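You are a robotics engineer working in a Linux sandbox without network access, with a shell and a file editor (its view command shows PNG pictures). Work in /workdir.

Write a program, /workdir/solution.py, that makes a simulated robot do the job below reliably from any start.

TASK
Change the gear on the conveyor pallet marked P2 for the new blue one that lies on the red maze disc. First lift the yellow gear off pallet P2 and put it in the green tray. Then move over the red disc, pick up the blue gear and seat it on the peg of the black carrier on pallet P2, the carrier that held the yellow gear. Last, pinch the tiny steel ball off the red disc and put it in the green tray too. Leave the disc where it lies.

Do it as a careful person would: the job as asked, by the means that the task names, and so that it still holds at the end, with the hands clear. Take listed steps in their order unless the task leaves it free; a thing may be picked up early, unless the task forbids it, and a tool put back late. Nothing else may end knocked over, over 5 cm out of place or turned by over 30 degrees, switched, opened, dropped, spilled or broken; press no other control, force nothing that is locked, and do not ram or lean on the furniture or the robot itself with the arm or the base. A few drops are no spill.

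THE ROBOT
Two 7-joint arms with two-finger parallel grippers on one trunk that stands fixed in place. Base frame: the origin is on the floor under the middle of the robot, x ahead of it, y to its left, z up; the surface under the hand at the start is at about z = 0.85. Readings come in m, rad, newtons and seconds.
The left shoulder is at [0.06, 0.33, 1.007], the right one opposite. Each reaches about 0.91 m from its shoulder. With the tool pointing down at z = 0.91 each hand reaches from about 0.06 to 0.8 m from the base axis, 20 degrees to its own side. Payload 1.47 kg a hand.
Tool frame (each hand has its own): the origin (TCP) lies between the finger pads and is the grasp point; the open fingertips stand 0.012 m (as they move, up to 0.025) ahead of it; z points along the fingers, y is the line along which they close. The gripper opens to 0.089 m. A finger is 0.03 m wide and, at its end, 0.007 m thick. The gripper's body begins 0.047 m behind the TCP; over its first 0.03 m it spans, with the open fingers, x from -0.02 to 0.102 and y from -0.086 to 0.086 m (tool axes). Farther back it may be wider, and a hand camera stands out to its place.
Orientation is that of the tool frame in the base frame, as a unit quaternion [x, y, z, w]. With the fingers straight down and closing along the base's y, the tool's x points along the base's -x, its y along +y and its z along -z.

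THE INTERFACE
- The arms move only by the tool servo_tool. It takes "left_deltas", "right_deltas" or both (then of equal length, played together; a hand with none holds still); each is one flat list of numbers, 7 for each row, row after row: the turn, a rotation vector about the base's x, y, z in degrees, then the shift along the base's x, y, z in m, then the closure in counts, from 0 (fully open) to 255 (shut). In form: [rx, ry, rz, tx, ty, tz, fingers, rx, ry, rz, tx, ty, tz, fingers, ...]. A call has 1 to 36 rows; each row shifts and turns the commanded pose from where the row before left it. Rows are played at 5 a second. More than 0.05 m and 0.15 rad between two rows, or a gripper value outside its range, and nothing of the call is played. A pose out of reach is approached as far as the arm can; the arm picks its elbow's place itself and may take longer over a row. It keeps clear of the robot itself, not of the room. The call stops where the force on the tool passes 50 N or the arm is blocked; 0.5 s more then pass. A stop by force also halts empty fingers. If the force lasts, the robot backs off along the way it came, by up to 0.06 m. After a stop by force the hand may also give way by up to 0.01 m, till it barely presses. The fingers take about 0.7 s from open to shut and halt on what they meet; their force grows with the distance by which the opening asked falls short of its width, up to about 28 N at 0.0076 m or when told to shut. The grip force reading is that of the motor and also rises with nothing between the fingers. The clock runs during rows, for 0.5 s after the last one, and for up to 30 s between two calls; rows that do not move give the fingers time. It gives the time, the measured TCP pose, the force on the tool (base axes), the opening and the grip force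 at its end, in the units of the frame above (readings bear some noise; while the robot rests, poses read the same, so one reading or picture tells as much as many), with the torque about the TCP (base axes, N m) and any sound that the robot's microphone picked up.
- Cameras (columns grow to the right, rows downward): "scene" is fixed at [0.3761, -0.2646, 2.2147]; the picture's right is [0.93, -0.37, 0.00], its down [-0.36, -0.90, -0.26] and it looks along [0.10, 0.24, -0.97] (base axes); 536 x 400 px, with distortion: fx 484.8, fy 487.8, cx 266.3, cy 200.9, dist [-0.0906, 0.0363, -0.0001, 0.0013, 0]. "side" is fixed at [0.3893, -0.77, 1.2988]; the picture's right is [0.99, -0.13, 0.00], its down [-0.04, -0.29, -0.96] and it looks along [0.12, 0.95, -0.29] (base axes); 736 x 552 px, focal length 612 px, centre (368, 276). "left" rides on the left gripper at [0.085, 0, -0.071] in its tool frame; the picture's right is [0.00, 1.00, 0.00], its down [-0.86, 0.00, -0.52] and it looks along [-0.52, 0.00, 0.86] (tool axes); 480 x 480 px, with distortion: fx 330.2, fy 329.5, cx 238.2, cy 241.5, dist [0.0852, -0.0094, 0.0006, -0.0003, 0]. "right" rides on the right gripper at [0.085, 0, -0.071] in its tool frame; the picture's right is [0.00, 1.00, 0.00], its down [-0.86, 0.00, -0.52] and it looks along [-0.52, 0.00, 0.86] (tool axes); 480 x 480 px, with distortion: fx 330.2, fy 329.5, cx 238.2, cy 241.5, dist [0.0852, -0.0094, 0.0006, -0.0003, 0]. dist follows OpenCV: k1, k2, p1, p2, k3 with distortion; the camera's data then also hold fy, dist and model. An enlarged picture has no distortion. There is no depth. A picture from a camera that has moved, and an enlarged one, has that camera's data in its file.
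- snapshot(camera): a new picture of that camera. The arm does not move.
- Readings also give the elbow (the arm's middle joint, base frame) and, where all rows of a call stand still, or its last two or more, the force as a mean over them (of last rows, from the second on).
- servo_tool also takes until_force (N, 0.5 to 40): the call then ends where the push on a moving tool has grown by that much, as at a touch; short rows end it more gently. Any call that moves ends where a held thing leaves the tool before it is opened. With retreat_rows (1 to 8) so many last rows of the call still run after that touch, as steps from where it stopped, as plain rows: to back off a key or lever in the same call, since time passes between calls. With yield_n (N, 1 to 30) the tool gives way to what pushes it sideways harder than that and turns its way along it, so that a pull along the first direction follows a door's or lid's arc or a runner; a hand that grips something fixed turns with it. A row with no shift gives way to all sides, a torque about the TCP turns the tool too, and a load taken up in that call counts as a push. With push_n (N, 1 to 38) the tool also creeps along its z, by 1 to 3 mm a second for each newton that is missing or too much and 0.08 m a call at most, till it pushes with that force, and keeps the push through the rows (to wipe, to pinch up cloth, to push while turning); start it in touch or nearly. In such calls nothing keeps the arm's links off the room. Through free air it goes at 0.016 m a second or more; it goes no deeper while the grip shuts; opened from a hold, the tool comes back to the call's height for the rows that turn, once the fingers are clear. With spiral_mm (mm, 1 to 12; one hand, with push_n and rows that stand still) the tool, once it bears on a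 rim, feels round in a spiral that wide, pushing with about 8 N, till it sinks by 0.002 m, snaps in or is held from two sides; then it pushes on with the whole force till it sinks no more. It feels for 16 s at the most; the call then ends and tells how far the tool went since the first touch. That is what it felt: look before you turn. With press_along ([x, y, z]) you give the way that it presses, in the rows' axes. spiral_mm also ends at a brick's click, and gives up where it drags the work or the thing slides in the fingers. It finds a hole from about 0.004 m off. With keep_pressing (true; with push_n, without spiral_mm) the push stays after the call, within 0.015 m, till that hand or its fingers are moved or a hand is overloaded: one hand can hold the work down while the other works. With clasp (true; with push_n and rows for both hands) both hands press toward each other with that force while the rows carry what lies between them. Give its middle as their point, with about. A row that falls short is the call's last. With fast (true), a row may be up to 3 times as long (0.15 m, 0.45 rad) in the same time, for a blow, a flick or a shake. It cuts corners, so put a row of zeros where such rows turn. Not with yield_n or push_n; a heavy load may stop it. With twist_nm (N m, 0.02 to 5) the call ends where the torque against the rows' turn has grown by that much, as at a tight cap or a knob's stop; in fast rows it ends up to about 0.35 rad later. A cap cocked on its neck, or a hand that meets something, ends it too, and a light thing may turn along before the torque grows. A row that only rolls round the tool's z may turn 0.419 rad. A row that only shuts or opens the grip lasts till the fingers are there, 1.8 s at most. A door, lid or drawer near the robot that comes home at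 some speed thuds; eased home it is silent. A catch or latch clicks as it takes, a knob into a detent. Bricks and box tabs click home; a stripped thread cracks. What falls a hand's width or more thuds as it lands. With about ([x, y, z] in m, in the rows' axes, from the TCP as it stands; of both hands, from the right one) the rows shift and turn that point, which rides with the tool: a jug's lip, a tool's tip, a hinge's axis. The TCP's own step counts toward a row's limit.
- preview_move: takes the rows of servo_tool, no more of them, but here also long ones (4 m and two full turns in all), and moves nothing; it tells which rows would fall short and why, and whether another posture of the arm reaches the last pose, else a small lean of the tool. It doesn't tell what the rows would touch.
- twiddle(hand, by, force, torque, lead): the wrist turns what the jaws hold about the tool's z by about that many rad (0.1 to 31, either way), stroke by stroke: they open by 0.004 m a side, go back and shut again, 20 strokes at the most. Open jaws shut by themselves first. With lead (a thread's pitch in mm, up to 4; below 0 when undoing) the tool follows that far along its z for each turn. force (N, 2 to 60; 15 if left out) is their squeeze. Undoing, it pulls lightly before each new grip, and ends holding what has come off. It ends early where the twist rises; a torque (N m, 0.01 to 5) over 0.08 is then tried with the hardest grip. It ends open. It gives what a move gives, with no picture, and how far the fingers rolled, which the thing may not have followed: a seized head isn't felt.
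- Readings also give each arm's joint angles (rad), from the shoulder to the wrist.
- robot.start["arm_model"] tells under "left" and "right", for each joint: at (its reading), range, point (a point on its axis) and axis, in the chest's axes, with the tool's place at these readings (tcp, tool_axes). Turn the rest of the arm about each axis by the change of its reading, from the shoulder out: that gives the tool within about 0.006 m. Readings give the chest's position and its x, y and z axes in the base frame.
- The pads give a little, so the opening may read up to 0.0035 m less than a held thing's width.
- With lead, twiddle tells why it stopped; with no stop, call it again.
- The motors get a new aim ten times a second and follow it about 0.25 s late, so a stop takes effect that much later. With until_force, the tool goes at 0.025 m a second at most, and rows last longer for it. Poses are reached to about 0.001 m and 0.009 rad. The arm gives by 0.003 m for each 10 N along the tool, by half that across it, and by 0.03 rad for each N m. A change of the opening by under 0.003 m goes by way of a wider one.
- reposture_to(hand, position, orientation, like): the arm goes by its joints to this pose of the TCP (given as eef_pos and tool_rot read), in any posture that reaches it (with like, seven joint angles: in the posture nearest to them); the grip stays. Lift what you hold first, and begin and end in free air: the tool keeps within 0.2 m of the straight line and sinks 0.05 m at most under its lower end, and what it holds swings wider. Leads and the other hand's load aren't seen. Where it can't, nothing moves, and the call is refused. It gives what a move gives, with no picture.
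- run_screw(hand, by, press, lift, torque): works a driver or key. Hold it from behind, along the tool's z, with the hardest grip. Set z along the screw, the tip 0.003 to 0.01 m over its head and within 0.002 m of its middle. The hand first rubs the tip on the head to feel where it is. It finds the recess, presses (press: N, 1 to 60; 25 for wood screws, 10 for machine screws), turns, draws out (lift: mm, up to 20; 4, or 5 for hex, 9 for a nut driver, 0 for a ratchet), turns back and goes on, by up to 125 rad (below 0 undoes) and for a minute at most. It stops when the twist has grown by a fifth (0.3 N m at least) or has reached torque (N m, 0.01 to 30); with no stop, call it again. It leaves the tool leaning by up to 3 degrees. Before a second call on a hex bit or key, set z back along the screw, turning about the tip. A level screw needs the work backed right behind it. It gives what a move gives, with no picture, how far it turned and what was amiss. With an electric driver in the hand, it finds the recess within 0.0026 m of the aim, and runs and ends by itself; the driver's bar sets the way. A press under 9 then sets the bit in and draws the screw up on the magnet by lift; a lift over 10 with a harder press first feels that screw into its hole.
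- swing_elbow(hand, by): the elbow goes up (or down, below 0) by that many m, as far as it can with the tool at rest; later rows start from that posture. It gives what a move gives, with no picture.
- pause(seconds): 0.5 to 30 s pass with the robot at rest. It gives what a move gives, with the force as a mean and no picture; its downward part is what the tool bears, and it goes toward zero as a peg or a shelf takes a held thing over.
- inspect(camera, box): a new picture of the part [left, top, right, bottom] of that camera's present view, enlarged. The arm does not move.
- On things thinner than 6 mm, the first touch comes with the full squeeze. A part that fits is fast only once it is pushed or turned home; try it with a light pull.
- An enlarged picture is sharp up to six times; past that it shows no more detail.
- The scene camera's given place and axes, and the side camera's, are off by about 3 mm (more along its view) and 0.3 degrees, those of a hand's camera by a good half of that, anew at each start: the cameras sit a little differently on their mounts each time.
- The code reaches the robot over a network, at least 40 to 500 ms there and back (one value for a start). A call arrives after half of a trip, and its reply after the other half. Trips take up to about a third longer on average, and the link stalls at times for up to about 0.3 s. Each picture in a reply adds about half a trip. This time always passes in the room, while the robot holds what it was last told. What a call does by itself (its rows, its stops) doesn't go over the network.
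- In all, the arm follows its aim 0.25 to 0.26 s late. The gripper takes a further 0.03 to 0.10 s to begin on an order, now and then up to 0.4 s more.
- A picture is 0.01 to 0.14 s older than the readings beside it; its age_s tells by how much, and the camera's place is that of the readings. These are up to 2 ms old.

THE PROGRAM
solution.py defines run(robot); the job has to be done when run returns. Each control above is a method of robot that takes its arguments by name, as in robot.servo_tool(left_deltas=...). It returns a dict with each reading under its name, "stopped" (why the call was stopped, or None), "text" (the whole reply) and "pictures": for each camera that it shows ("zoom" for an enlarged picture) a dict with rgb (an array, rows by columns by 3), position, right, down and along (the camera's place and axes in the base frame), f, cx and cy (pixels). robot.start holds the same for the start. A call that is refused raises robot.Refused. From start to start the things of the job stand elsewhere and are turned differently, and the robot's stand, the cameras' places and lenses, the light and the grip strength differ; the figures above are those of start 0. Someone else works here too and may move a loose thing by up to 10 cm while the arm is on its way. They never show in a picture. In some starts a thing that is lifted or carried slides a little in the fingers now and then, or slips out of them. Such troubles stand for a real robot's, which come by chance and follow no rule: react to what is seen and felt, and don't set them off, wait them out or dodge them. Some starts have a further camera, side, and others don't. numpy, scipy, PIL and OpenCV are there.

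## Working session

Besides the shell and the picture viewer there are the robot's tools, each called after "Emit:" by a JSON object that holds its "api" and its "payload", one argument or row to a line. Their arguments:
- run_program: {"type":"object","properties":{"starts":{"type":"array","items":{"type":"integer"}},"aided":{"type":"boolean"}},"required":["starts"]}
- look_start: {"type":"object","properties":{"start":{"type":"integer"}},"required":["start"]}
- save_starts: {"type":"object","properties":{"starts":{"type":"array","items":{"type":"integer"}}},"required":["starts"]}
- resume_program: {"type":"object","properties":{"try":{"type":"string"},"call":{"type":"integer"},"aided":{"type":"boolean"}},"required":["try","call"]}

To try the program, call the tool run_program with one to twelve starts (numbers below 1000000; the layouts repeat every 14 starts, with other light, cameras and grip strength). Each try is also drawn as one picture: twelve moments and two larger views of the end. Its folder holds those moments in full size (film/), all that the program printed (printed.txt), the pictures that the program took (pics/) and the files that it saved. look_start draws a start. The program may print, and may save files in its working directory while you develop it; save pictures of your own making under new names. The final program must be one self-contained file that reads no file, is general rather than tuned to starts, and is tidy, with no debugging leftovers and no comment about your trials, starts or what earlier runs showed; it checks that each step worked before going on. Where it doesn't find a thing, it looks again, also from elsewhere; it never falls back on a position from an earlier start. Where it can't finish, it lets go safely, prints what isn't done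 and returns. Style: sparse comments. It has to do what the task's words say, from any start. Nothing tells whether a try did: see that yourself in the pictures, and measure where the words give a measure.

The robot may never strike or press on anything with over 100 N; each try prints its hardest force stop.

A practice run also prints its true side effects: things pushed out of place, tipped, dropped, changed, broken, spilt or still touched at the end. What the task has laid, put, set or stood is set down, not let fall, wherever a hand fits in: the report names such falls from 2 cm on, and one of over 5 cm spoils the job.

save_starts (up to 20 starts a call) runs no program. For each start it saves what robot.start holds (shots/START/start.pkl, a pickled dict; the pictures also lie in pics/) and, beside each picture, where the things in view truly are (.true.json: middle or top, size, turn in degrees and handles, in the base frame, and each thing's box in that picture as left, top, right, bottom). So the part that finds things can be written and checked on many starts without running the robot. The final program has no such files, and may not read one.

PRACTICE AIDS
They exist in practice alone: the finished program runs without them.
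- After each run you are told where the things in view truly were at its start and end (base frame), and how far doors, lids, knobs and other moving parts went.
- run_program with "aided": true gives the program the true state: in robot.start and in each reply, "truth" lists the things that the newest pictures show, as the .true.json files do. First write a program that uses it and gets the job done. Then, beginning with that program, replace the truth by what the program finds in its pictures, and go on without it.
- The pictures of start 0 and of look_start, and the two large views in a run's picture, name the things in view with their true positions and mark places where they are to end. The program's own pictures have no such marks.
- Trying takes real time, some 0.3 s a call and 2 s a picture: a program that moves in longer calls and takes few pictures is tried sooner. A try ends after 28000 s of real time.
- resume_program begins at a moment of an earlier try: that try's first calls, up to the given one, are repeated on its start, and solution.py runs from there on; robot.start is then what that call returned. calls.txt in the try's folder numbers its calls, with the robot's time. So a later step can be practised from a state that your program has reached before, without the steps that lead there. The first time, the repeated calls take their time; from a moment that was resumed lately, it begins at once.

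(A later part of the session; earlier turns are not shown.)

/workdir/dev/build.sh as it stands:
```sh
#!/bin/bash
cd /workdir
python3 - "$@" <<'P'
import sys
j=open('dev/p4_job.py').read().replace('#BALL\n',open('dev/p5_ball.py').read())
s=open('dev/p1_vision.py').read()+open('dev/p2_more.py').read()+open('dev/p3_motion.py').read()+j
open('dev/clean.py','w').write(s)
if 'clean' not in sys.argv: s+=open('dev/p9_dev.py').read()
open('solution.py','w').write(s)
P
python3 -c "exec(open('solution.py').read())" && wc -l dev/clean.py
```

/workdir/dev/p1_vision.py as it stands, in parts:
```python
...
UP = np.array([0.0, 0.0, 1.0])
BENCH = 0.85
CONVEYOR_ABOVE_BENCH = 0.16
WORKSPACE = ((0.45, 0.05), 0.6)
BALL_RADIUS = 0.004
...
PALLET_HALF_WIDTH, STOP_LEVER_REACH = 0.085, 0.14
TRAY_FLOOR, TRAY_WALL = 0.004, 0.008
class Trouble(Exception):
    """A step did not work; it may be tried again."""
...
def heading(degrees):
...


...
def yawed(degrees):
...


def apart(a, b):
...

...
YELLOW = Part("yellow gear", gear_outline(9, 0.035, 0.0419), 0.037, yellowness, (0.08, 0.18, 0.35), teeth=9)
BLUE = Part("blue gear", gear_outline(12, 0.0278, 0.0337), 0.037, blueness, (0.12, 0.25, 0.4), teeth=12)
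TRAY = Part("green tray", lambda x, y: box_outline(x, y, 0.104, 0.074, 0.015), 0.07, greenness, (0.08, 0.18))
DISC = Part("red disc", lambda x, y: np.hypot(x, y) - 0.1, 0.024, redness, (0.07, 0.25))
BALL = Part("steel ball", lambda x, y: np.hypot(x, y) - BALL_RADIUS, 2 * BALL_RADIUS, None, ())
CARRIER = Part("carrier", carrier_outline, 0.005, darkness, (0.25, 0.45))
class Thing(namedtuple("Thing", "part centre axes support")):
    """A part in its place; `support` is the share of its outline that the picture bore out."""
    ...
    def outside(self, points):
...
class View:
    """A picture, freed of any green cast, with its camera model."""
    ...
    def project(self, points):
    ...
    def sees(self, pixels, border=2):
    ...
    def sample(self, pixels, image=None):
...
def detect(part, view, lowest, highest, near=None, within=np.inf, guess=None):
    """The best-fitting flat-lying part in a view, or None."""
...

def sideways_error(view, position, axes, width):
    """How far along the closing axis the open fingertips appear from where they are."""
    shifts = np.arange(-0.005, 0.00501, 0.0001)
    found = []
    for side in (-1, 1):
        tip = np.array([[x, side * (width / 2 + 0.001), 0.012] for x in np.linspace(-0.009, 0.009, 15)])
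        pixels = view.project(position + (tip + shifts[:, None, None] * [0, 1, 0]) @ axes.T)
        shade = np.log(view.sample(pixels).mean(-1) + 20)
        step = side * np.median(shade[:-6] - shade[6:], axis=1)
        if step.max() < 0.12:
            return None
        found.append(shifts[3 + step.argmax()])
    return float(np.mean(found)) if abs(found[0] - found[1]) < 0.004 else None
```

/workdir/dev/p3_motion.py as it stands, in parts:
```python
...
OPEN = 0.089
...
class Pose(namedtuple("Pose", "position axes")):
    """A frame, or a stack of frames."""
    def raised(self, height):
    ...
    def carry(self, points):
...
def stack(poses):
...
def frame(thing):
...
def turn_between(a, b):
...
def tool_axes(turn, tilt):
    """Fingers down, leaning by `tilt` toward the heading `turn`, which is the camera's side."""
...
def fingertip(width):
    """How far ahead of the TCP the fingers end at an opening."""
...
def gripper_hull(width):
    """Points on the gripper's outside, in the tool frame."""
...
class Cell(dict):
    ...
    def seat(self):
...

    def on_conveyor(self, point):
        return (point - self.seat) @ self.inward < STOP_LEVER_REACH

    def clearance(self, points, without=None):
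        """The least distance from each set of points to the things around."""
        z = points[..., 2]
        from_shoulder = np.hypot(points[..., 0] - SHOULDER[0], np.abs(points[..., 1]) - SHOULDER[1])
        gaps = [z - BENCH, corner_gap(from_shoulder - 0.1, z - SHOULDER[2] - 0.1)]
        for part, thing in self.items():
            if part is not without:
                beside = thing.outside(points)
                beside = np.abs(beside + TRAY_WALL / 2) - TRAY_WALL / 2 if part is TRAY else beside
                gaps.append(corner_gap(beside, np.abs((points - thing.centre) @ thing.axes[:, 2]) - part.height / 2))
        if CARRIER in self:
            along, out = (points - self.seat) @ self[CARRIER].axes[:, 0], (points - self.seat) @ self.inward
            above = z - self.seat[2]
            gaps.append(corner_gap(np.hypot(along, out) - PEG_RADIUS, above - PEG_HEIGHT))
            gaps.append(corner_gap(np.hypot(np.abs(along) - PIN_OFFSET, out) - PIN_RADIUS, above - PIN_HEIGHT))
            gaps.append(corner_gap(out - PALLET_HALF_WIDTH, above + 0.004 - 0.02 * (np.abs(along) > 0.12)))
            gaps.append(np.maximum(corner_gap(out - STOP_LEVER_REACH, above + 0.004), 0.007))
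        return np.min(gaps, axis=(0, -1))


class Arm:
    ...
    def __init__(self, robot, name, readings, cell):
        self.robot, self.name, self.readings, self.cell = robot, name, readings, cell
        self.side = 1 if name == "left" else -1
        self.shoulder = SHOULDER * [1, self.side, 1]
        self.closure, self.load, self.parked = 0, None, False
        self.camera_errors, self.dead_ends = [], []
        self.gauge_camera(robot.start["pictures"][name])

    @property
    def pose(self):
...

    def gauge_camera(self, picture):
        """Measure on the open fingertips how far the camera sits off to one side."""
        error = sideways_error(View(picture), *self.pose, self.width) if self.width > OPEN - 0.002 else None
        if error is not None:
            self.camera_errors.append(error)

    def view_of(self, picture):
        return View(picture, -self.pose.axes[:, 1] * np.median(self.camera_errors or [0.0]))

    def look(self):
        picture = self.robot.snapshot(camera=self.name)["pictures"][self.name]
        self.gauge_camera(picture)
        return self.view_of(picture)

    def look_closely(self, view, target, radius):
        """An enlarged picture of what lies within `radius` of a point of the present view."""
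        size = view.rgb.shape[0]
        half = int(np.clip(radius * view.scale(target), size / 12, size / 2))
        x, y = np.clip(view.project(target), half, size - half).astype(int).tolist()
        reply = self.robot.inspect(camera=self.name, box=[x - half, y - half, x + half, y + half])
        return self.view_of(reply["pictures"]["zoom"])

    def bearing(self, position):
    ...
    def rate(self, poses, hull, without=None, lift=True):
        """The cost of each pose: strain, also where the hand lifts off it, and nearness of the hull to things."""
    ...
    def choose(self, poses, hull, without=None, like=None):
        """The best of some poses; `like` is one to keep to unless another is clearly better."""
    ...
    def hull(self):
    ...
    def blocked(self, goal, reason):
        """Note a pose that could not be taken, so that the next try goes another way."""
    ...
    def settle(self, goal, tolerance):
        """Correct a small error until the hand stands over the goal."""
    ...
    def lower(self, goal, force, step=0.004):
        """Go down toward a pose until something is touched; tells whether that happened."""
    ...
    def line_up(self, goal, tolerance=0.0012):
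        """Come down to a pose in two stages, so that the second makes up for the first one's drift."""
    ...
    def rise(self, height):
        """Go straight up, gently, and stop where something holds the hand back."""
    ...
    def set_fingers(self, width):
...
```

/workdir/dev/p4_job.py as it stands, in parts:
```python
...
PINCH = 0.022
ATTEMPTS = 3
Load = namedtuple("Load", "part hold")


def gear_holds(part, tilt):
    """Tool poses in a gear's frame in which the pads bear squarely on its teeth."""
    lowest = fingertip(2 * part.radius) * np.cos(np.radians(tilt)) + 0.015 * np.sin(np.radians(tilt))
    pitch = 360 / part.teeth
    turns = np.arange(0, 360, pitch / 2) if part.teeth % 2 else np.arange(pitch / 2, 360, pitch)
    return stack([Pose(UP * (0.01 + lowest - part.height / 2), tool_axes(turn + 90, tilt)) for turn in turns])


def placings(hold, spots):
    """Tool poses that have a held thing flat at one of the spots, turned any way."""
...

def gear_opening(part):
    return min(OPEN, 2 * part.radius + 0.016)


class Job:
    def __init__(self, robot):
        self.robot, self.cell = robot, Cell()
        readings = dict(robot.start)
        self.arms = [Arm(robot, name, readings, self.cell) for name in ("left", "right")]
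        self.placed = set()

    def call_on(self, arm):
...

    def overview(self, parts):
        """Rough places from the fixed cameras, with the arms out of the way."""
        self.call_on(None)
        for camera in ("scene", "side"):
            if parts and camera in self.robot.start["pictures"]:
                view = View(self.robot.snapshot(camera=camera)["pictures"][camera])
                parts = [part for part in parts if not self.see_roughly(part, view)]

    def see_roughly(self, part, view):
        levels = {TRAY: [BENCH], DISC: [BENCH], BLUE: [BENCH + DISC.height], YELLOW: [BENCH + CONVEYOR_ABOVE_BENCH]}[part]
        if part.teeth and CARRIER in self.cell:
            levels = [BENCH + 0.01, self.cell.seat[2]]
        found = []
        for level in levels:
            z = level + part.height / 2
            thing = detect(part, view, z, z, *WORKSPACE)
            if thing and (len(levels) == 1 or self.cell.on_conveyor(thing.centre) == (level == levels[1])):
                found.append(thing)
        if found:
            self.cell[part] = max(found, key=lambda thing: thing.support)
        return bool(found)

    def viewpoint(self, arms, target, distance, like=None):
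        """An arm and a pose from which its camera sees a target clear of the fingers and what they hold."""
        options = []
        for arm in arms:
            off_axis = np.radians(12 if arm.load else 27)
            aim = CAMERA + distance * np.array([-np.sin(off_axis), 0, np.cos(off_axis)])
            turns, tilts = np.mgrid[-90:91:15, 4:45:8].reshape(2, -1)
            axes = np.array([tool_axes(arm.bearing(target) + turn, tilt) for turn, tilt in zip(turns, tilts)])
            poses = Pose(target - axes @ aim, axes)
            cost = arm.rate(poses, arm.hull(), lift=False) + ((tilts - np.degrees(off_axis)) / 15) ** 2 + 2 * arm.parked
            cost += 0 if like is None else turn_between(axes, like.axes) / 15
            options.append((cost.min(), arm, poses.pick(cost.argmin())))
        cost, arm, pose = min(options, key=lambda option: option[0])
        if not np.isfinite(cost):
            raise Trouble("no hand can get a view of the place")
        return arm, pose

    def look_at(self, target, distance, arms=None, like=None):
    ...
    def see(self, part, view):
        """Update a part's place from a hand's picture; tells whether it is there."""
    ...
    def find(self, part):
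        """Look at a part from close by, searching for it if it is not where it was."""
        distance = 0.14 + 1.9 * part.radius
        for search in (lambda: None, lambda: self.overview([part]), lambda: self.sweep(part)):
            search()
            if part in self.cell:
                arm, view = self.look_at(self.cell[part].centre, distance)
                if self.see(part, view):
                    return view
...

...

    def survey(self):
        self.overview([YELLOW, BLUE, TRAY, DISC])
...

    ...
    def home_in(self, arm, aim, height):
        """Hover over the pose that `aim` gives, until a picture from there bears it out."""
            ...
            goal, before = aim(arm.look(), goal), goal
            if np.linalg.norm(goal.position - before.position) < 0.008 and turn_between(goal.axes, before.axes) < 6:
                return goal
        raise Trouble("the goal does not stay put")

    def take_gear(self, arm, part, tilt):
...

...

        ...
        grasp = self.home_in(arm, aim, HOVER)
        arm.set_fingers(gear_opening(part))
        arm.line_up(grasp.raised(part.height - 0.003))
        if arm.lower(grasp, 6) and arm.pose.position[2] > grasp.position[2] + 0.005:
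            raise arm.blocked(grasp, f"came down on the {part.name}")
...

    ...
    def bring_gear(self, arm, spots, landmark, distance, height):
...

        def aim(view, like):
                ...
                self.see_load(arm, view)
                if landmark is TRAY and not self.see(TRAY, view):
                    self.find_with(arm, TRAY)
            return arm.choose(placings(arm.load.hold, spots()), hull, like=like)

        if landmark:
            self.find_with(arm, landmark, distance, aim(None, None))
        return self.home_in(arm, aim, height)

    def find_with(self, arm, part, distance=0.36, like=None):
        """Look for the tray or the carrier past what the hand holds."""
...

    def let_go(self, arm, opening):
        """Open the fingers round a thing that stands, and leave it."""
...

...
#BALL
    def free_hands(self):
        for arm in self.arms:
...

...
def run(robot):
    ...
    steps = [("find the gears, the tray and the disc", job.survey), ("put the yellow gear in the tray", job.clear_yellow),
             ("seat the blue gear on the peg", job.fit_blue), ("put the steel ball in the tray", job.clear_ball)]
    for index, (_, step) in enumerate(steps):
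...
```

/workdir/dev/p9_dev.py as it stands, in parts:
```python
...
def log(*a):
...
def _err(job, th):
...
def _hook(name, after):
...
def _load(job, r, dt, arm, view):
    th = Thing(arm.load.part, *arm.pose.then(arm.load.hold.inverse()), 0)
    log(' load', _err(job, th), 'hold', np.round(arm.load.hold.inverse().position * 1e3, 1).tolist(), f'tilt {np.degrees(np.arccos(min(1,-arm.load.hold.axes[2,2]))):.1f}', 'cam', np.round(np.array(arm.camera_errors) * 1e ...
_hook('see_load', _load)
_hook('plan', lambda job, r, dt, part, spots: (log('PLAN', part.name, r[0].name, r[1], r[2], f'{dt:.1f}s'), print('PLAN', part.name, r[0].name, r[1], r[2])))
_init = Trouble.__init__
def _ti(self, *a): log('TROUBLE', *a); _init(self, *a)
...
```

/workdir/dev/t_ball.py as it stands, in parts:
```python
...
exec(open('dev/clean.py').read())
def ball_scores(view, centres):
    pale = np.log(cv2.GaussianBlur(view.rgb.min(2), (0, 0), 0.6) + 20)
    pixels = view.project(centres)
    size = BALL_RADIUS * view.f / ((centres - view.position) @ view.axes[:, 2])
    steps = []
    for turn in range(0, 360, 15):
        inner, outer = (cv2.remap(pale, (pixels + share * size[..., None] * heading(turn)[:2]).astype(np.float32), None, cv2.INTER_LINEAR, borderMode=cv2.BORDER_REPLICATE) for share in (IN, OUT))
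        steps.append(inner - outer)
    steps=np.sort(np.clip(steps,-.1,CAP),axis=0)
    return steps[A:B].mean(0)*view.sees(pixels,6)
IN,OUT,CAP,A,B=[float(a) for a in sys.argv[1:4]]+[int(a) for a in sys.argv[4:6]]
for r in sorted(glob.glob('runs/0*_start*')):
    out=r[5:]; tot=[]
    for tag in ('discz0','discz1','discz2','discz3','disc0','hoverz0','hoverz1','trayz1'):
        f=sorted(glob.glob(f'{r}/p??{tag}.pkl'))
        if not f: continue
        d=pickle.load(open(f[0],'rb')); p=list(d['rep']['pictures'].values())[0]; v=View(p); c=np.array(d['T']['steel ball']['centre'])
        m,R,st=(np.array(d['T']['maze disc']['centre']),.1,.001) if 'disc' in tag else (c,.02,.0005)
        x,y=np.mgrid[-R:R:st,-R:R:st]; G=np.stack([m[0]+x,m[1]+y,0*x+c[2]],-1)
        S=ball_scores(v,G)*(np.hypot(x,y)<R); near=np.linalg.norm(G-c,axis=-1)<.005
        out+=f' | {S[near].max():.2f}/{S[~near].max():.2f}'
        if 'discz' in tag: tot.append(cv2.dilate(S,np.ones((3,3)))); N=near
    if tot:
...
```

View /workdir/pics/a.png

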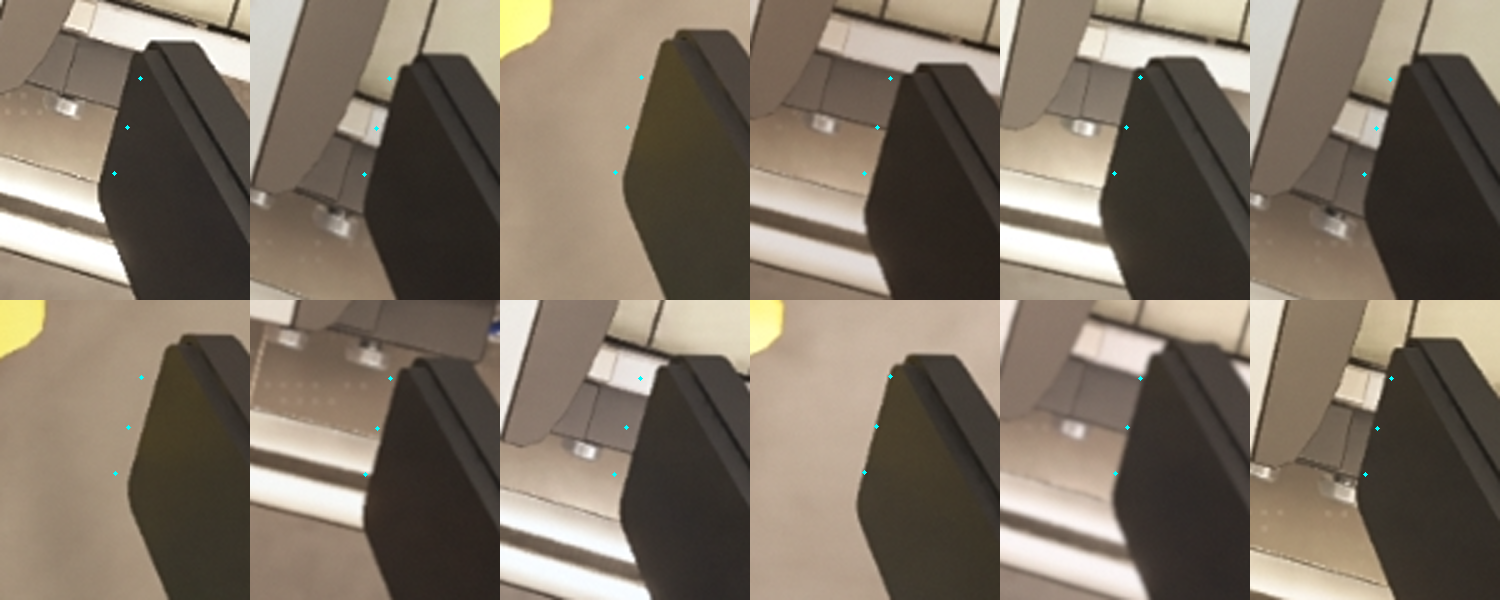

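```bash
cd /workdir && python3 - <<'E'
s=open('dev/p1_vision.py').read()
a=s.index('def sideways_error')
s=s[:a]+'''def fingertip_errors(view, position, axes, width):
    """How far along the closing axis each open fingertip appears from where it is; nan if it is not clear."""
    shifts = np.arange(-0.007, 0.00701, 0.0001)
    found = []
    for side in (-1, 1):
        tip = np.array([[x, side * (width / 2 + 0.001), 0.012] for x in np.linspace(-0.009, 0.009, 15)])
        pixels = view.project(position + (tip + shifts[:, None, None] * [0, 1, 0]) @ axes.T)
        shade = np.log(view.sample(pixels).mean(-1) + 20)
        step = side * np.median(shade[:-6] - shade[6:], axis=1)
        found.append(shifts[3 + step.argmax()] if step.max() > 0.15 else np.nan)
    return found
'''
open('dev/p1_vision.py','w').write(s)

s=open('dev/p2_more.py').read()
s+='''

def ball_scores(view, centres):
    """For a grid of places, how much paler a ball's circle there is than the ring round it."""
    pale = np.log(cv2.GaussianBlur(view.rgb.min(2), (0, 0), 0.6) + 20)
    pixels = view.project(centres)
    size = BALL_RADIUS * view.f / ((centres - view.position) @ view.axes[:, 2:])

    def ring(share):
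        return np.array([cv2.remap(pale, (pixels + share * size * heading(turn)[:2]).astype(np.float32), None,
                                   cv2.INTER_LINEAR, borderMode=cv2.BORDER_REPLICATE) for turn in range(0, 360, 15)])

    steps = np.sort(np.clip(ring(0.7) - ring(1.3), -0.1, 0.7), axis=0)
    return steps[3:14].mean(0) * view.sees(pixels, 6)


def peak(scores, places):
    """The middle of the highest peak, and its height."""
    top = np.unravel_index(scores.argmax(), scores.shape)
    crest = (scores >= scores[top] - 0.03) & (np.linalg.norm(places - places[top], axis=-1) < BALL_RADIUS)
    return places[crest].mean(0), scores[top]
'''
open('dev/p2_more.py','w').write(s)

s=open('dev/p3_motion.py').read()
s=s.replace('''        self.gauge_camera(robot.start["pictures"][name])
''','')
a=s.index('    def gauge_camera(self'); b=s.index('    def look_closely')
s=s[:a]+'''    def view_of(self, picture):
        """A picture of this hand's camera, less the mounting error that the fingertips have shown."""
        one, other = np.median(self.fingertip_errors or [(0.0, 0.0)], axis=0)
        return View(picture, np.multiply(picture["along"], 1.1 * (other - one)) - self.pose.axes[:, 1] * (one + other) / 2)

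    def look(self):
        picture = self.robot.snapshot(camera=self.name)["pictures"][self.name]
        if self.width > OPEN - 0.002:
            errors = fingertip_errors(View(picture), *self.pose, self.width)
            if np.isfinite(errors).all():
                self.fingertip_errors.append(errors)
        return self.view_of(picture)

'''+s[b:]
s=s.replace('self.camera_errors, self.dead_ends','self.fingertip_errors, self.dead_ends')
s=s.replace('''    def on_conveyor(self, point):
        return (point - self.seat) @ self.inward < STOP_LEVER_REACH
''','''    def off_conveyor(self, points):
        return (points - self.seat) @ self.inward

    def ball_places(self, middle, radius, step):
        """A grid of places where the ball could rest, and how far a pale spot can be trusted at each."""
        x, y = np.mgrid[-radius:radius:step, -radius:radius:step]
        places = np.stack([middle[0] + x, middle[1] + y, np.full_like(x, BENCH + BALL_RADIUS)], -1)
        trust = 1.0 * (self.off_conveyor(places) > STOP_LEVER_REACH)
        on_disc, in_tray = self[DISC].outside(places) < 0.002, self[TRAY].outside(places) < 0
        places[on_disc, 2], trust[on_disc] = self[DISC].top + BALL_RADIUS, 0.55
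        places[in_tray, 2], trust[in_tray] = BENCH + TRAY_FLOOR + BALL_RADIUS, 1.0
        return places, trust * (np.hypot(x, y) < radius)
''')
s=s.replace('along, out = (points - self.seat) @ self[CARRIER].axes[:, 0], (points - self.seat) @ self.inward','along, out = (points - self.seat) @ self[CARRIER].axes[:, 0], self.off_conveyor(points)')
open('dev/p3_motion.py','w').write(s)

s=open('dev/p4_job.py').read()
a=s.index('    def overview(self'); b=s.index('    def viewpoint(self')
s=s[:a]+'''    def overview(self, parts):
        """Get rough places from the fixed cameras, with the arms out of the way; tells whether all were found."""
        self.call_on(None)
        for camera in ("scene", "side"):
            if parts and camera in self.robot.start["pictures"]:
                view = View(self.robot.snapshot(camera=camera)["pictures"][camera])
                parts = [part for part in parts if not self.see_roughly(part, view)]
        return not parts

    def see_roughly(self, part, view):
        def at_level(level):
            return detect(part, view, level + part.height / 2, level + part.height / 2, *WORKSPACE)

        if part.teeth and CARRIER in self.cell:
            thing = at_level(self.cell.seat[2])
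            if thing is None or self.cell.off_conveyor(thing.centre) > STOP_LEVER_REACH:
                thing = at_level(BENCH + 0.01)
        else:
            thing = at_level(BENCH + {YELLOW: CONVEYOR_ABOVE_BENCH, BLUE: DISC.height}.get(part, 0))
        if thing:
            self.cell[part] = thing
        return bool(thing)

'''+s[b:]
s=s.replace('''            poses = Pose(target - axes @ aim, axes)
            cost = arm.rate(poses, arm.hull(), lift=False) + ((tilts - np.degrees(off_axis)) / 15) ** 2 + 2 * arm.parked
            cost += 0 if like is None else turn_between(axes, like.axes) / 15
''','''            if like is None:
                cost = ((tilts - np.degrees(off_axis)) / 15) ** 2
            else:
                axes = np.vstack([axes, [like]])
                cost = turn_between(axes, like) / 10
            poses = Pose(target - axes @ aim, axes)
            cost += arm.rate(poses, arm.hull(), lift=False) + 2 * arm.parked
''')
a=s.index('        for search in (lambda: None'); b=s.index('    def survey(self')
s=s[:a]+'''        for search in (lambda: part in self.cell, lambda: self.overview([part]), lambda: self.sweep(part)):
            if search():
                view = self.look_at(self.cell[part].centre, distance)[1]
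                if self.see(part, view):
                    return view
        raise Trouble(f"the {part.name} is not to be seen")

    def sweep(self, part):
        """Search the bench and the conveyor's near side with the hands' cameras."""
        return any(self.see_roughly(part, self.look_at(np.array([x, y, BENCH + 0.08]), 0.42)[1])
                   for x, y in ((0.55, -0.1), (0.5, 0.2), (0.45, 0.45), (0.35, 0.05), (0.4, -0.35)))

'''+s[b:]
s=s.replace('''            if np.linalg.norm(goal.position - before.position) < 0.008 and turn_between(goal.axes, before.axes) < 6:
''','''            if alike(goal, before):
''')
s=s.replace('''def gear_opening(part):''','''def alike(a, b):
    return np.linalg.norm(a.position - b.position) < 0.008 and turn_between(a.axes, b.axes) < 6


def gear_opening(part):''')
s=s.replace('''        arm.set_fingers(gear_opening(part))
        arm.line_up(grasp.raised(part.height - 0.003))
''','''        arm.line_up(grasp.raised(part.height - 0.003), 0.003)
        grasp, before = aim(arm.look(), grasp), grasp
        if not alike(grasp, before):
            raise Trouble(f"the {part.name} has moved")
        arm.set_fingers(gear_opening(part))
        arm.settle(grasp.raised(part.height - 0.003), 0.0012)
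''')
s=s.replace("self.find_with(arm, landmark, distance, aim(None, None))","self.find_with(arm, landmark, distance, aim(None, None).axes)")
s=s.replace('''                if landmark is TRAY and not self.see(TRAY, view):
                    self.find_with(arm, TRAY)
''','''                if landmark is TRAY:
                    self.check_tray(arm, view)
''')
s=s.replace('''    def let_go(self''','''    def check_tray(self, arm, view):
        """Make sure from right above that the tray still stands where it was measured from farther off."""
        known = self.cell[TRAY]
        if self.see(TRAY, view) and apart(self.cell[TRAY].centre, known.centre) < 0.01:
            self.cell[TRAY] = known
        else:
            self.find_with(arm, TRAY)

    def let_go(self''')
s=s.replace('''    def free_hands(self''','''    def finish(self):
        """Clear the hands, and look once more at whatever no longer seems to be where it was left."""
        left = dict(self.cell)
        self.overview([YELLOW, BLUE])
        for part, step in ((YELLOW, self.clear_yellow), (BLUE, self.fit_blue)):
            if apart(self.cell[part].centre, left[part].centre) > 0.04:
                step()
        self.call_on(None)

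    def free_hands(self''')
s=s.replace('''("put the steel ball in the tray", job.clear_ball)]''','''("put the steel ball in the tray", job.clear_ball),
             ("check the result with the hands clear", job.finish)]''')
s=s.replace('''        self.placed = set()
''','''        self.placed, self.empty_pinches = set(), []
''')
s=s.replace('''def gear_holds(''','''PINCH_HOLD = Pose(UP * (fingertip(PINCH) - BALL_RADIUS), tool_axes(0, 0))
PINCH_HULL = gripper_hull(PINCH) + [0, 0, 0]


def gear_holds(''').replace('Load = namedtuple("Load", "part hold")\n\n\n','Load = namedtuple("Load", "part hold")\n')
s=s.replace('PINCH_HULL = gripper_hull(PINCH) + [0, 0, 0]','PINCH_HULL = np.minimum(gripper_hull(PINCH), [1, 1, fingertip(PINCH) - 0.013])')
s=s.replace("ATTEMPTS = 3","ATTEMPTS = 5")
open('dev/p4_job.py','w').write(s)

s=open('dev/p9_dev.py').read()
s=s.replace("np.array(arm.camera_errors)","np.median(arm.fingertip_errors or [[0,0]],axis=0)")
s=s.replace("_init = Trouble","_hook('scan_for_ball', lambda job, r, dt, *a: log(' scan', r, _err(job, job.cell[BALL]) + f' sup {job.cell[BALL].support:.2f}' if r else '', f'{dt:.1f}s'))\n_hook('see_ball', lambda job, r, dt, *a: log(' ball', r, _err(job, job.cell[BALL]), f'sup {job.cell[BALL].support:.2f}', f'{dt:.1f}s'))\n_init = Trouble")
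s=s.replace("(log('PLAN', part.name, r[0].name, r[1], r[2], f'{dt:.1f}s'), print('PLAN', part.name, r[0].name, r[1], r[2]))","log('PLAN', part.name, r[0].name, r[1], r[2], f'{dt:.1f}s')")
open('dev/p9_dev.py','w').write(s)
E
cat > dev/p5_ball.py <<'E'

    # ---- handling the ball

    def scan_for_ball(self, middle):
        """Look at an area from several sides: glare and screws under the disc's cover do not agree between them."""
        places, trust = self.cell.ball_places(middle, 0.11, 0.001)
        for miss in self.empty_pinches:
            trust[np.linalg.norm(places - miss, axis=-1) < 0.006] *= 0.7
        arm, scores = self.viewpoint(self.arms, middle, 0.24)[0], []
        for turn, tilt in ((0, 27), (-70, 8), (0, 4), (70, 8), (35, 20), (-35, 36)):
            view = self.look_at(middle, 0.24, [arm], tool_axes(arm.bearing(middle) + turn, tilt))[1]
            scores.append(cv2.dilate(ball_scores(arm.look_closely(view, middle, 0.115), places), np.ones((3, 3))))
            if len(scores) > 2:
                agreed = np.sort(scores, axis=0)[-2:].mean(0) * trust
                centre, score = peak(agreed, places)
                if score > max(0.2, 1.3 * agreed[np.linalg.norm(places - centre, axis=-1) > 0.01].max()):
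                    break
        if score > 0.18:
            self.cell[BALL] = Thing(BALL, centre, yawed(0), score)
        return score > 0.18

    def find_ball(self):
        """Search the disc first, then the tray and the bench."""
        self.find(DISC)
        disc, tray = self.cell[DISC], self.cell[TRAY]
        bench = [disc.centre + along * self.cell[CARRIER].axes[:, 0] + out * self.cell.inward
                 for along in (0.16, -0.16, 0, 0.32, -0.32, 0.48, -0.48) for out in (0.04, -0.08)]
        areas = [disc.centre + UP * DISC.height / 2, tray.centre - UP * TRAY.height / 2]
        areas += [spot for spot in bench if abs(spot[1]) < 0.5]
        if not any(self.scan_for_ball(area) for area in areas):
            raise Trouble("the steel ball is not to be seen")

    def see_ball(self, arm, view, radius):
        """Update the ball's place from an enlarged picture of where it should be; tells whether it is there."""
        known = self.cell[BALL].centre
        places, trust = self.cell.ball_places(known, radius, 0.0004)
        centre, score = peak(ball_scores(arm.look_closely(view, known, radius + 0.015), places) * trust, places)
        if score > 0.13:
            self.cell[BALL] = Thing(BALL, centre, yawed(0), score)
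        return score > 0.13

    def ball_spots(self):
        """Places on the tray's floor, clear of its walls and of the gear."""
        z = TRAY_FLOOR + BALL_RADIUS - TRAY.height / 2
        grid = np.array([[x, y, z] for x in np.arange(-0.07, 0.071, 0.01) for y in (-0.02, 0, 0.02)])
        return [spot for spot in frame(self.cell[TRAY]).carry(grid)
                if apart(spot, self.cell[YELLOW].centre) > YELLOW.radius + 0.018]

    def take_ball(self):
        def pinches():
            return placings(PINCH_HOLD, [self.cell[BALL].centre])

        def aim(view, like):
            if view and not self.see_ball(arm, view, 0.007):
                raise arm.blocked(like, "does not see the steel ball under it")
            return arm.choose(pinches(), PINCH_HULL, BALL, like)

        arm = min(self.arms, key=lambda arm: 2 * arm.parked + sum(
            arm.rate(poses, PINCH_HULL, BALL).min() for poses in (pinches(), placings(PINCH_HOLD, self.ball_spots()))))
        self.call_on(arm).set_fingers(PINCH)
        pinch = self.home_in(arm, aim, 0.035)
        arm.line_up(pinch.raised(0.014), 0.0012)
        if not arm.lower(pinch.raised(-0.01), 3, 0.002) or arm.pose.position[2] > pinch.position[2] + 0.006:
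            raise arm.blocked(pinch, "did not come down beside the steel ball")
        arm.set_fingers(0)
        ball = self.cell.pop(BALL)
        self.placed.discard(BALL)
        if abs(arm.width - 2 * BALL_RADIUS) > BALL_RADIUS:
            self.empty_pinches.append(ball.centre)
            raise arm.blocked(pinch, "missed the steel ball")
        arm.load = Load(BALL, PINCH_HOLD)
        arm.rise(0.015)
        return arm

    def set_ball_down(self, arm, spots, in_tray=True):
        def aim(view, like):
            if view and in_tray:
                self.check_tray(arm, view)
            return arm.choose(placings(PINCH_HOLD, spots()), PINCH_HULL, like=like)

        goal = self.home_in(arm, aim, 0.095 if in_tray else 0.035)
        arm.line_up(goal.raised(0.014), 0.003)
        if not arm.lower(goal.raised(-0.012), 3, 0.002) or arm.pose.position[2] > goal.position[2] + 0.01:
            raise arm.blocked(goal, "could not set the steel ball down")
        self.let_go(arm, PINCH)

    def clear_ball(self):
        if BALL not in self.placed:
            holder = next((arm for arm in self.arms if arm.load), None)
            if holder is None:
                self.find_ball()
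                holder = self.take_ball()
            self.set_ball_down(holder, self.ball_spots)
            self.placed.add(BALL)
        arm, view = self.look_at(self.cell[BALL].centre, 0.22)
        if not self.see_ball(arm, view, 0.03):
            self.find_ball()
        if not self.in_tray(self.cell[BALL]):
            self.placed.discard(BALL)
            raise Trouble("the steel ball is not in the tray")

E
dev/build.sh; grep -h -E "see green|see carrier" runs/0{09,10}*/log.txt | sed 's/True \[[^]]*\]//' | awk '{printf "%s%s",$0,(NR%2?" |":"\n")}' | sed 's/ lean 0.0//g; s/see //g' | cut -c1-170
```

```text
1160 dev/clean.py
 green tray  err [-2.0, -0.3, 0.0] yaw 18 sup 0.38 0.1s | green tray  err [-1.4, -0.3, 0.0] yaw 18 sup 0.76 0.1s
 green tray  err [-0.8, -0.7, 0.0] yaw 18 sup 0.50 0.3s | green tray  err [-1.1, -0.3, 0.0] yaw 18 sup 0.87 0.1s
 carrier  err [-0.8, 0.8, -1.1] yaw 90 sup 0.74 0.6s | green tray  err [-1.1, -0.2, 0.0] yaw 18 sup 0.48 0.3s
 green tray  err [7.9, -0.5, 0.0] yaw 110 sup 0.56 0.1s | green tray  err [2.7, 0.0, 0.0] yaw 110 sup 0.97 0.1s
 green tray  err [-1.5, -1.5, 0.0] yaw 110 sup 0.42 0.3s | green tray  err [2.4, -1.3, 0.0] yaw 110 sup 0.61 0.2s
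 carrier  err [0.0, 0.4, 0.2] yaw -90 sup 0.83 0.2s | green tray  err [-0.6, 2.2, 0.0] yaw 110 sup 0.63 0.2s
 green tray  err [-3.2, 8.0, 0.0] yaw 96 sup 0.67 0.1s | green tray  err [1.1, 0.7, 0.0] yaw 96 sup 0.51 0.1s
 green tray  err [0.6, 1.3, 0.0] yaw 96 sup 0.49 0.4s | green tray  err [0.8, 1.4, 0.0] yaw 96 sup 0.53 0.2s
 carrier  err [0.9, 0.4, 3.0] yaw 90 sup 0.85 0.2s | green tray  err [1.4, -2.6, 0.0] yaw 96 sup 0.39 0.3s
 green tray  yaw 110 sup 0.30 0.1s | green tray  err [-2.2, -0.7, 0.0] yaw 115 sup 0.72 0.1s
 green tray  err [-1.6, -2.8, 0.0] yaw 115 sup 0.51 0.3s | green tray  err [-1.6, 1.6, 0.0] yaw 115 sup 0.46 0.2s
 carrier  err [0.7, 0.7, 1.6] yaw 90 sup 0.83 0.2s | green tray  err [-0.2, -7.3, 0.0] yaw 115 sup 0.49 0.3s
 green tray  err [-1.8, -0.3, 0.0] yaw 150 sup 0.50 0.1s | green tray  err [1.5, 1.3, 0.0] yaw 150 sup 0.84 0.1s
 green tray  err [0.1, 2.7, 0.0] yaw 150 sup 0.44 0.3s | green tray  err [3.2, 1.2, 0.0] yaw 150 sup 0.48 0.2s
 carrier  err [1.4, 0.9, 2.5] yaw 90 sup 0.86 0.3s | green tray  err [1.6, 1.7, 0.0] yaw 150 sup 0.30 0.3s
 green tray  yaw 86 sup 0.46 0.1s | green tray  err [-1.4, 0.7, 0.0] yaw 86 sup 0.84 0.1s
 green tray  err [-1.4, 0.4, 0.0] yaw 86 sup 0.53 0.2s | green tray  err [-1.7, 0.4, 0.0] yaw 86 sup 0.88 0.1s
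 carrier  err [1.9, 1.3, 0.0] yaw -90 sup 0.83 0.3s | green tray  err [-0.7, 5.1, 0.0] yaw 86 sup 0.60 0.2s
 green tray  err [-8.6, 8.7, 0.0] yaw 151 sup 0.34 0.1s | green tray  err [0.5, 1.5, 0.0] yaw 150 sup 0.45 0.3s
 green tray  err [1.6, -1.6, 0.0] yaw 152 sup 0.27 0.3s | green tray  err [-4.4, 3.8, 0.0] yaw 152 sup 0.49 0.2s
 carrier  err [-1.5, 2.9, 5.2] yaw 90 sup 0.85 0.3s | green tray  err [-3.9, 1.6, 0.0] yaw 151 sup 0.38 0.2s
```

Emit:
{"api": "run_program", "payload": {
  "starts": [4,7,11,12],
  "aided": true
}}

```text
start 4: the program ran to its end; ended at 42 s after 15 calls; force stops 0; side effects: gear yellow was dropped, not set down; 9-tooth gear was let fall 6 cm into its place; picture: runs/011_start4/film.png
truly, at the start (base frame, m): 9-tooth gear middle [0.733, -0.144, 1.026], turned -73.0 degrees; good tray top [0.507, 0.442, 0.854], turned 83.0 degrees; 12-tooth gear middle [0.46, -0.06, 0.892], turned -90.0 degrees; carrier top [0.732, -0.143, 1.008], turned -90.0 degrees; steel ball middle [0.382, -0.022, 0.878], turned 20.0 degrees; mode switch middle [0.428, -0.612, 0.924], turned to 0.0 degrees (shut 0.0, open 90.0); start button middle [0.352, -0.607, 0.918], slid to -0.0 (shut 0.0, open 0.004); loading stop switch middle [0.428, -0.678, 0.924], turned to 0.0 degrees (shut 0.0, open 90.0); stop button middle [0.352, -0.663, 0.918], slid to -0.0 (shut 0.0, open 0.004); jog button middle [0.352, -0.719, 0.918], slid to -0.0 (shut 0.0, open 0.004); inspection stop switch middle [0.428, -0.744, 0.924], turned to 0.0 degrees (shut 0.0, open 90.0); check button middle [0.352, -0.775, 0.918], slid to -0.0 (shut 0.0, open 0.004); ring light switch middle [0.428, -0.81, 0.924], turned to 0.0 degrees (shut 0.0, open 90.0);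 passed-parts tray middle [0.507, 0.442, 0.885], turned 83.0 degrees; reset button middle [0.352, -0.831, 0.918], slid to -0.0 (shut 0.0, open 0.004)
truly, at the end (base frame, m): 9-tooth gear middle [0.447, 0.258, 0.868], turned -49.0 degrees; good tray top [0.507, 0.442, 0.854], turned 83.0 degrees; 12-tooth gear middle [0.46, -0.06, 0.892], turned -90.0 degrees; carrier top [0.733, -0.143, 1.008], turned -90.0 degrees; steel ball middle [0.382, -0.022, 0.878], turned 20.0 degrees; passed-parts tray middle [0.507, 0.442, 0.885], turned 83.0 degrees; conveyor pallet middle [0.733, 0.217, 0.995], turned -90.0 degrees; maze disc middle [0.44, -0.06, 0.862], turned -90.0 degrees
truly, parts that move: mode switch turns from 0 (shut) to 90 (open) degrees: 0 at the start, 0 to 0 on the way, 0 at the end; start button slides from 0 (shut) to 4 (open) mm: -0 at the start, -0 to -0 on the way, -0 at the end; loading stop switch turns from 0 (shut) to 90 (open) degrees: 0 at the start, 0 to 0 on the way, 0 at the end; stop button slides from 0 (shut) to 4 (open) mm: -0 at the start, -0 to -0 on the way, -0 at the end; jog button slides from 0 (shut) to 4 (open) mm: -0 at the start, -0 to -0 on the way, -0 at the end; inspection stop switch turns from 0 (shut) to 90 (open) degrees: 0 at the start, 0 to 0 on the way, 0 at the end; check button slides from 0 (shut) to 4 (open) mm: -0 at the start, -0 to -0 on the way, -0 at the end; ring light switch turns from 0 (shut) to 90 (open) degrees: 0 at the start, 0 to 0 on the way, 0 at the end
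Setback: the yellow gear slipped out of the right hand
ambda arm: self.set_gear_down(arm, self.tray_spots, TRAY))
    ~~~~~~~~~~~~~~^^^^^^^^^^^^^^^^^^^^^^^^^^^^^^^^^^^^^^^^^^^^^^^^^^^^^^^^^^^^^^^^^^^^^^^^^^^^^^^^^^^^^
  File "solution.py", line 990, in move_gear
    arm, tilt, rest = self.plan(part, spots())
                      ~~~~~~~~~^^^^^^^^^^^^^^^
  File "solution.py", line 1206, in g
    t0 = _tm.process_time(); r = f(self, *a, **k); after(self, r, _tm.process_time() - t0, *a); return r
                                 ~^^^^^^^^^^^^^^^
  File "solution.py", line 877, in plan
    first, last = taking(frame(self.cell[part])), leaving(spots)
                               ~~~~~~~~~^^^^^^
KeyError: <<run_path>.Part object at 0x7f66eb69be00>

end 41.8 pictures 4

start 7: the program ran to its end; ended at 203 s after 103 calls; force stops 0; side effects: none; picture: runs/011_start7/film.png
truly, at the start (base frame, m): 9-tooth gear middle [0.783, -0.144, 1.026], turned -73.0 degrees; good tray top [0.424, 0.345, 0.854], turned 83.0 degrees; 12-tooth gear middle [0.51, -0.06, 0.892], turned -90.0 degrees; carrier top [0.782, -0.143, 1.008], turned -90.0 degrees; steel ball middle [0.435, -0.102, 0.878], turned 167.0 degrees; passed-parts tray middle [0.424, 0.345, 0.885], turned 83.0 degrees; maze disc middle [0.49, -0.06, 0.862], turned -90.0 degrees
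truly, at the end (base frame, m): 9-tooth gear middle [0.435, 0.343, 0.872], turned -10.0 degrees; good tray top [0.424, 0.345, 0.854], turned 83.0 degrees; 12-tooth gear middle [0.782, -0.144, 1.026], turned -110.0 degrees; carrier top [0.783, -0.143, 1.008], turned -90.0 degrees; steel ball middle [0.433, 0.406, 0.858], turned -53.0 degrees; start button middle [0.402, -0.607, 0.918], slid to -0.0 (shut 0.0, open 0.004); stop button middle [0.402, -0.663, 0.918], slid to -0.0 (shut 0.0, open 0.004); mode switch middle [0.478, -0.612, 0.924], turned to 0.0 degrees (shut 0.0, open 90.0); loading stop switch middle [0.478, -0.678, 0.924], turned to 0.0 degrees (shut 0.0, open 90.0); inspection stop switch middle [0.478, -0.744, 0.924], turned to 0.0 degrees (shut 0.0, open 90.0)
truly, parts that move: start button slides from 0 (shut) to 4 (open) mm: -0 at the start, -0 to -0 on the way, -0 at the end; stop button slides from 0 (shut) to 4 (open) mm: -0 at the start, -0 to -0 on the way, -0 at the end; jog button slides from 0 (shut) to 4 (open) mm: -0 at the start, -0 to -0 on the way, -0 at the end; mode switch turns from 0 (shut) to 90 (open) degrees: 0 at the start, 0 to 0 on the way, 0 at the end; check button slides from 0 (shut) to 4 (open) mm: -0 at the start, -0 to -0 on the way, -0 at the end; loading stop switch turns from 0 (shut) to 90 (open) degrees: 0 at the start, 0 to 0 on the way, 0 at the end; inspection stop switch turns from 0 (shut) to 90 (open) degrees: 0 at the start, 0 to 0 on the way, 0 at the end; right bend wheel turns from 0 (shut) to 360 (open) degrees: 0 at the start, 0 to 0 on the way, 0 at the end
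end 201.9 pictures 31

start 11: the program ran to its end; ended at 148 s after 84 calls; force stops 0; side effects: none; picture: runs/011_start11/film.png
truly, at the start (base frame, m): 9-tooth gear middle [0.733, -0.144, 1.026], turned -73.0 degrees; good tray top [0.47, 0.267, 0.854], turned -6.0 degrees; 12-tooth gear middle [0.46, -0.06, 0.892], turned -90.0 degrees; carrier top [0.732, -0.143, 1.008], turned -90.0 degrees; steel ball middle [0.38, -0.003, 0.878], turned -132.0 degrees; mode switch middle [0.428, -0.612, 0.924], turned to 0.0 degrees (shut 0.0, open 90.0); start button middle [0.352, -0.607, 0.918], slid to -0.0 (shut 0.0, open 0.004); stop button middle [0.352, -0.663, 0.918], slid to -0.0 (shut 0.0, open 0.004); loading stop switch middle [0.428, -0.678, 0.924], turned to 0.0 degrees (shut 0.0, open 90.0); jog button middle [0.352, -0.719, 0.918], slid to -0.0 (shut 0.0, open 0.004); inspection stop switch middle [0.428, -0.744, 0.924], turned to 0.0 degrees (shut 0.0, open 90.0); check button middle [0.352, -0.775, 0.918], slid to -0.0 (shut 0.0, open 0.004); ring light switch middle [0.428, -0.81, 0.924], turned to 0.0 degrees (shut 0.0, open 90.0); passed-parts tray middle [0.47, 0.267, 0.885], turned -6.0 degrees; reset button middle [0.352, -0.831, 0.918], slid to -0.0 (shut 0.0, open 0.004); speed dial middle [0.512, -0.832, 0.924], turned to 90.0 degrees (shut 0.0, open 180.0)
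truly, at the end (base frame, m): 9-tooth gear middle [0.489, 0.275, 0.872], turned -50.0 degrees; good tray top [0.47, 0.266, 0.854], turned -5.0 degrees; 12-tooth gear middle [0.732, -0.143, 1.026], turned -100.0 degrees; carrier top [0.733, -0.143, 1.008], turned -90.0 degrees; steel ball middle [0.419, 0.271, 0.858], turned -92.0 degrees; start button middle [0.352, -0.607, 0.918], slid to -0.0 (shut 0.0, open 0.004); stop button middle [0.352, -0.663, 0.918], slid to -0.0 (shut 0.0, open 0.004); jog button middle [0.352, -0.719, 0.918], slid to -0.0 (shut 0.0, open 0.004); mode switch middle [0.428, -0.612, 0.924], turned to 0.0 degrees (shut 0.0, open 90.0); loading stop switch middle [0.428, -0.678, 0.924], turned to 0.0 degrees (shut 0.0, open 90.0); check button middle [0.352, -0.775, 0.918], slid to -0.0 (shut 0.0, open 0.004); inspection stop switch middle [0.428, -0.744, 0.924], turned to 0.0 degrees (shut 0.0, open 90.0); reset button middle [0.352, -0.831, 0.918], slid to -0.0 (shut 0.0, open 0.004); ring light switch middle [0.428, -0.81, 0.924], turned to 0.0 degrees (shut 0.0, open 90.0); 10-tooth gear middle [0.36, 0.8, 0.868], turned 90.0 degrees
truly, parts that move: mode switch turns from 0 (shut) to 90 (open) degrees: 0 at the start, 0 to 0 on the way, 0 at the end; start button slides from 0 (shut) to 4 (open) mm: -0 at the start, -0 to -0 on the way, -0 at the end; stop button slides from 0 (shut) to 4 (open) mm: -0 at the start, -0 to -0 on the way, -0 at the end; loading stop switch turns from 0 (shut) to 90 (open) degrees: 0 at the start, 0 to 0 on the way, 0 at the end; jog button slides from 0 (shut) to 4 (open) mm: -0 at the start, -0 to -0 on the way, -0 at the end; inspection stop switch turns from 0 (shut) to 90 (open) degrees: 0 at the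 start, 0 to 0 on the way, 0 at the end; check button slides from 0 (shut) to 4 (open) mm: -0 at the start, -0 to -0 on the way, -0 at the end; ring light switch turns from 0 (shut) to 90 (open) degrees: 0 at the start, 0 to 0 on the way, 0 at the end
end 147.8 pictures 27

start 12: the program ran to its end; ended at 149 s after 87 calls; force stops 0; side effects: none; picture: runs/011_start12/film.png
truly, at the start (base frame, m): 9-tooth gear middle [0.683, -0.144, 1.026], turned -73.0 degrees; good tray top [0.395, 0.304, 0.854], turned -10.0 degrees; 12-tooth gear middle [0.41, -0.06, 0.892], turned -90.0 degrees; carrier top [0.682, -0.143, 1.008], turned -90.0 degrees; steel ball middle [0.475, -0.086, 0.878], turned -161.0 degrees; mode switch middle [0.378, -0.612, 0.924], turned to 0.0 degrees (shut 0.0, open 90.0); loading stop switch middle [0.378, -0.678, 0.924], turned to 0.0 degrees (shut 0.0, open 90.0); inspection stop switch middle [0.378, -0.744, 0.924], turned to 0.0 degrees (shut 0.0, open 90.0); stop button middle [0.302, -0.663, 0.918], slid to -0.0 (shut 0.0, open 0.004); start button middle [0.302, -0.607, 0.918], slid to -0.0 (shut 0.0, open 0.004); speed dial middle [0.462, -0.832, 0.924], turned to 90.0 degrees (shut 0.0, open 180.0); jog button middle [0.302, -0.719, 0.918], slid to -0.0 (shut 0.0, open 0.004); ring light switch middle [0.378, -0.81, 0.924], turned to 0.0 degrees (shut 0.0, open 90.0); check button middle [0.302, -0.775, 0.918], slid to -0.0 (shut 0.0, open 0.004); reset button middle [0.302, -0.831, 0.918], slid to -0.0 (shut 0.0, open 0.004); main switch middle [0.456, -0.92, 0.922], turned to 90.0 degrees (shut 0.0, open 90.0)
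truly, at the end (base frame, m): 9-tooth gear middle [0.395, 0.294, 0.872], turned -30.0 degrees; good tray top [0.395, 0.304, 0.854], turned -10.0 degrees; 12-tooth gear middle [0.684, -0.142, 1.026], turned -90.0 degrees; carrier top [0.683, -0.143, 1.008], turned -90.0 degrees; steel ball middle [0.332, 0.313, 0.858], turned -30.0 degrees; start button middle [0.302, -0.607, 0.918], slid to -0.0 (shut 0.0, open 0.004); stop button middle [0.302, -0.663, 0.918], slid to -0.0 (shut 0.0, open 0.004); mode switch middle [0.378, -0.612, 0.924], turned to 0.0 degrees (shut 0.0, open 90.0); jog button middle [0.302, -0.719, 0.918], slid to -0.0 (shut 0.0, open 0.004); loading stop switch middle [0.378, -0.678, 0.924], turned to 0.0 degrees (shut 0.0, open 90.0); check button middle [0.302, -0.775, 0.918], slid to -0.0 (shut 0.0, open 0.004); inspection stop switch middle [0.378, -0.744, 0.924], turned to 0.0 degrees (shut 0.0, open 90.0); reset button middle [0.302, -0.831, 0.918], slid to -0.0 (shut 0.0, open 0.004); ring light switch middle [0.378, -0.81, 0.924], turned to 0.0 degrees (shut 0.0, open 90.0); 10-tooth gear middle [0.31, 0.8, 0.868], turned 90.0 degrees; emergency stop middle [0.325, -0.915, 0.946], slid to 0.0 (shut 0.0, open 0.009)
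truly, parts that move: mode switch turns from 0 (shut) to 90 (open) degrees: 0 at the start, 0 to 0 on the way, 0 at the end; loading stop switch turns from 0 (shut) to 90 (open) degrees: 0 at the start, 0 to 0 on the way, 0 at the end; inspection stop switch turns from 0 (shut) to 90 (open) degrees: 0 at the start, 0 to 0 on the way, 0 at the end; stop button slides from 0 (shut) to 4 (open) mm: -0 at the start, -0 to -0 on the way, -0 at the end; start button slides from 0 (shut) to 4 (open) mm: -0 at the start, -0 to -0 on the way, -0 at the end; speed dial turns from 0 (shut) to 180 (open) degrees: 90 at the start, 90 to 90 on the way, 90 at the end; jog button slides from 0 (shut) to 4 (open) mm: -0 at the start, -0 to -0 on the way, -0 at the end; ring light switch turns from 0 (shut) to 90 (open) degrees: 0 at the start, 0 to 0 on the way, 0 at the end
end 148.6 pictures 28
```

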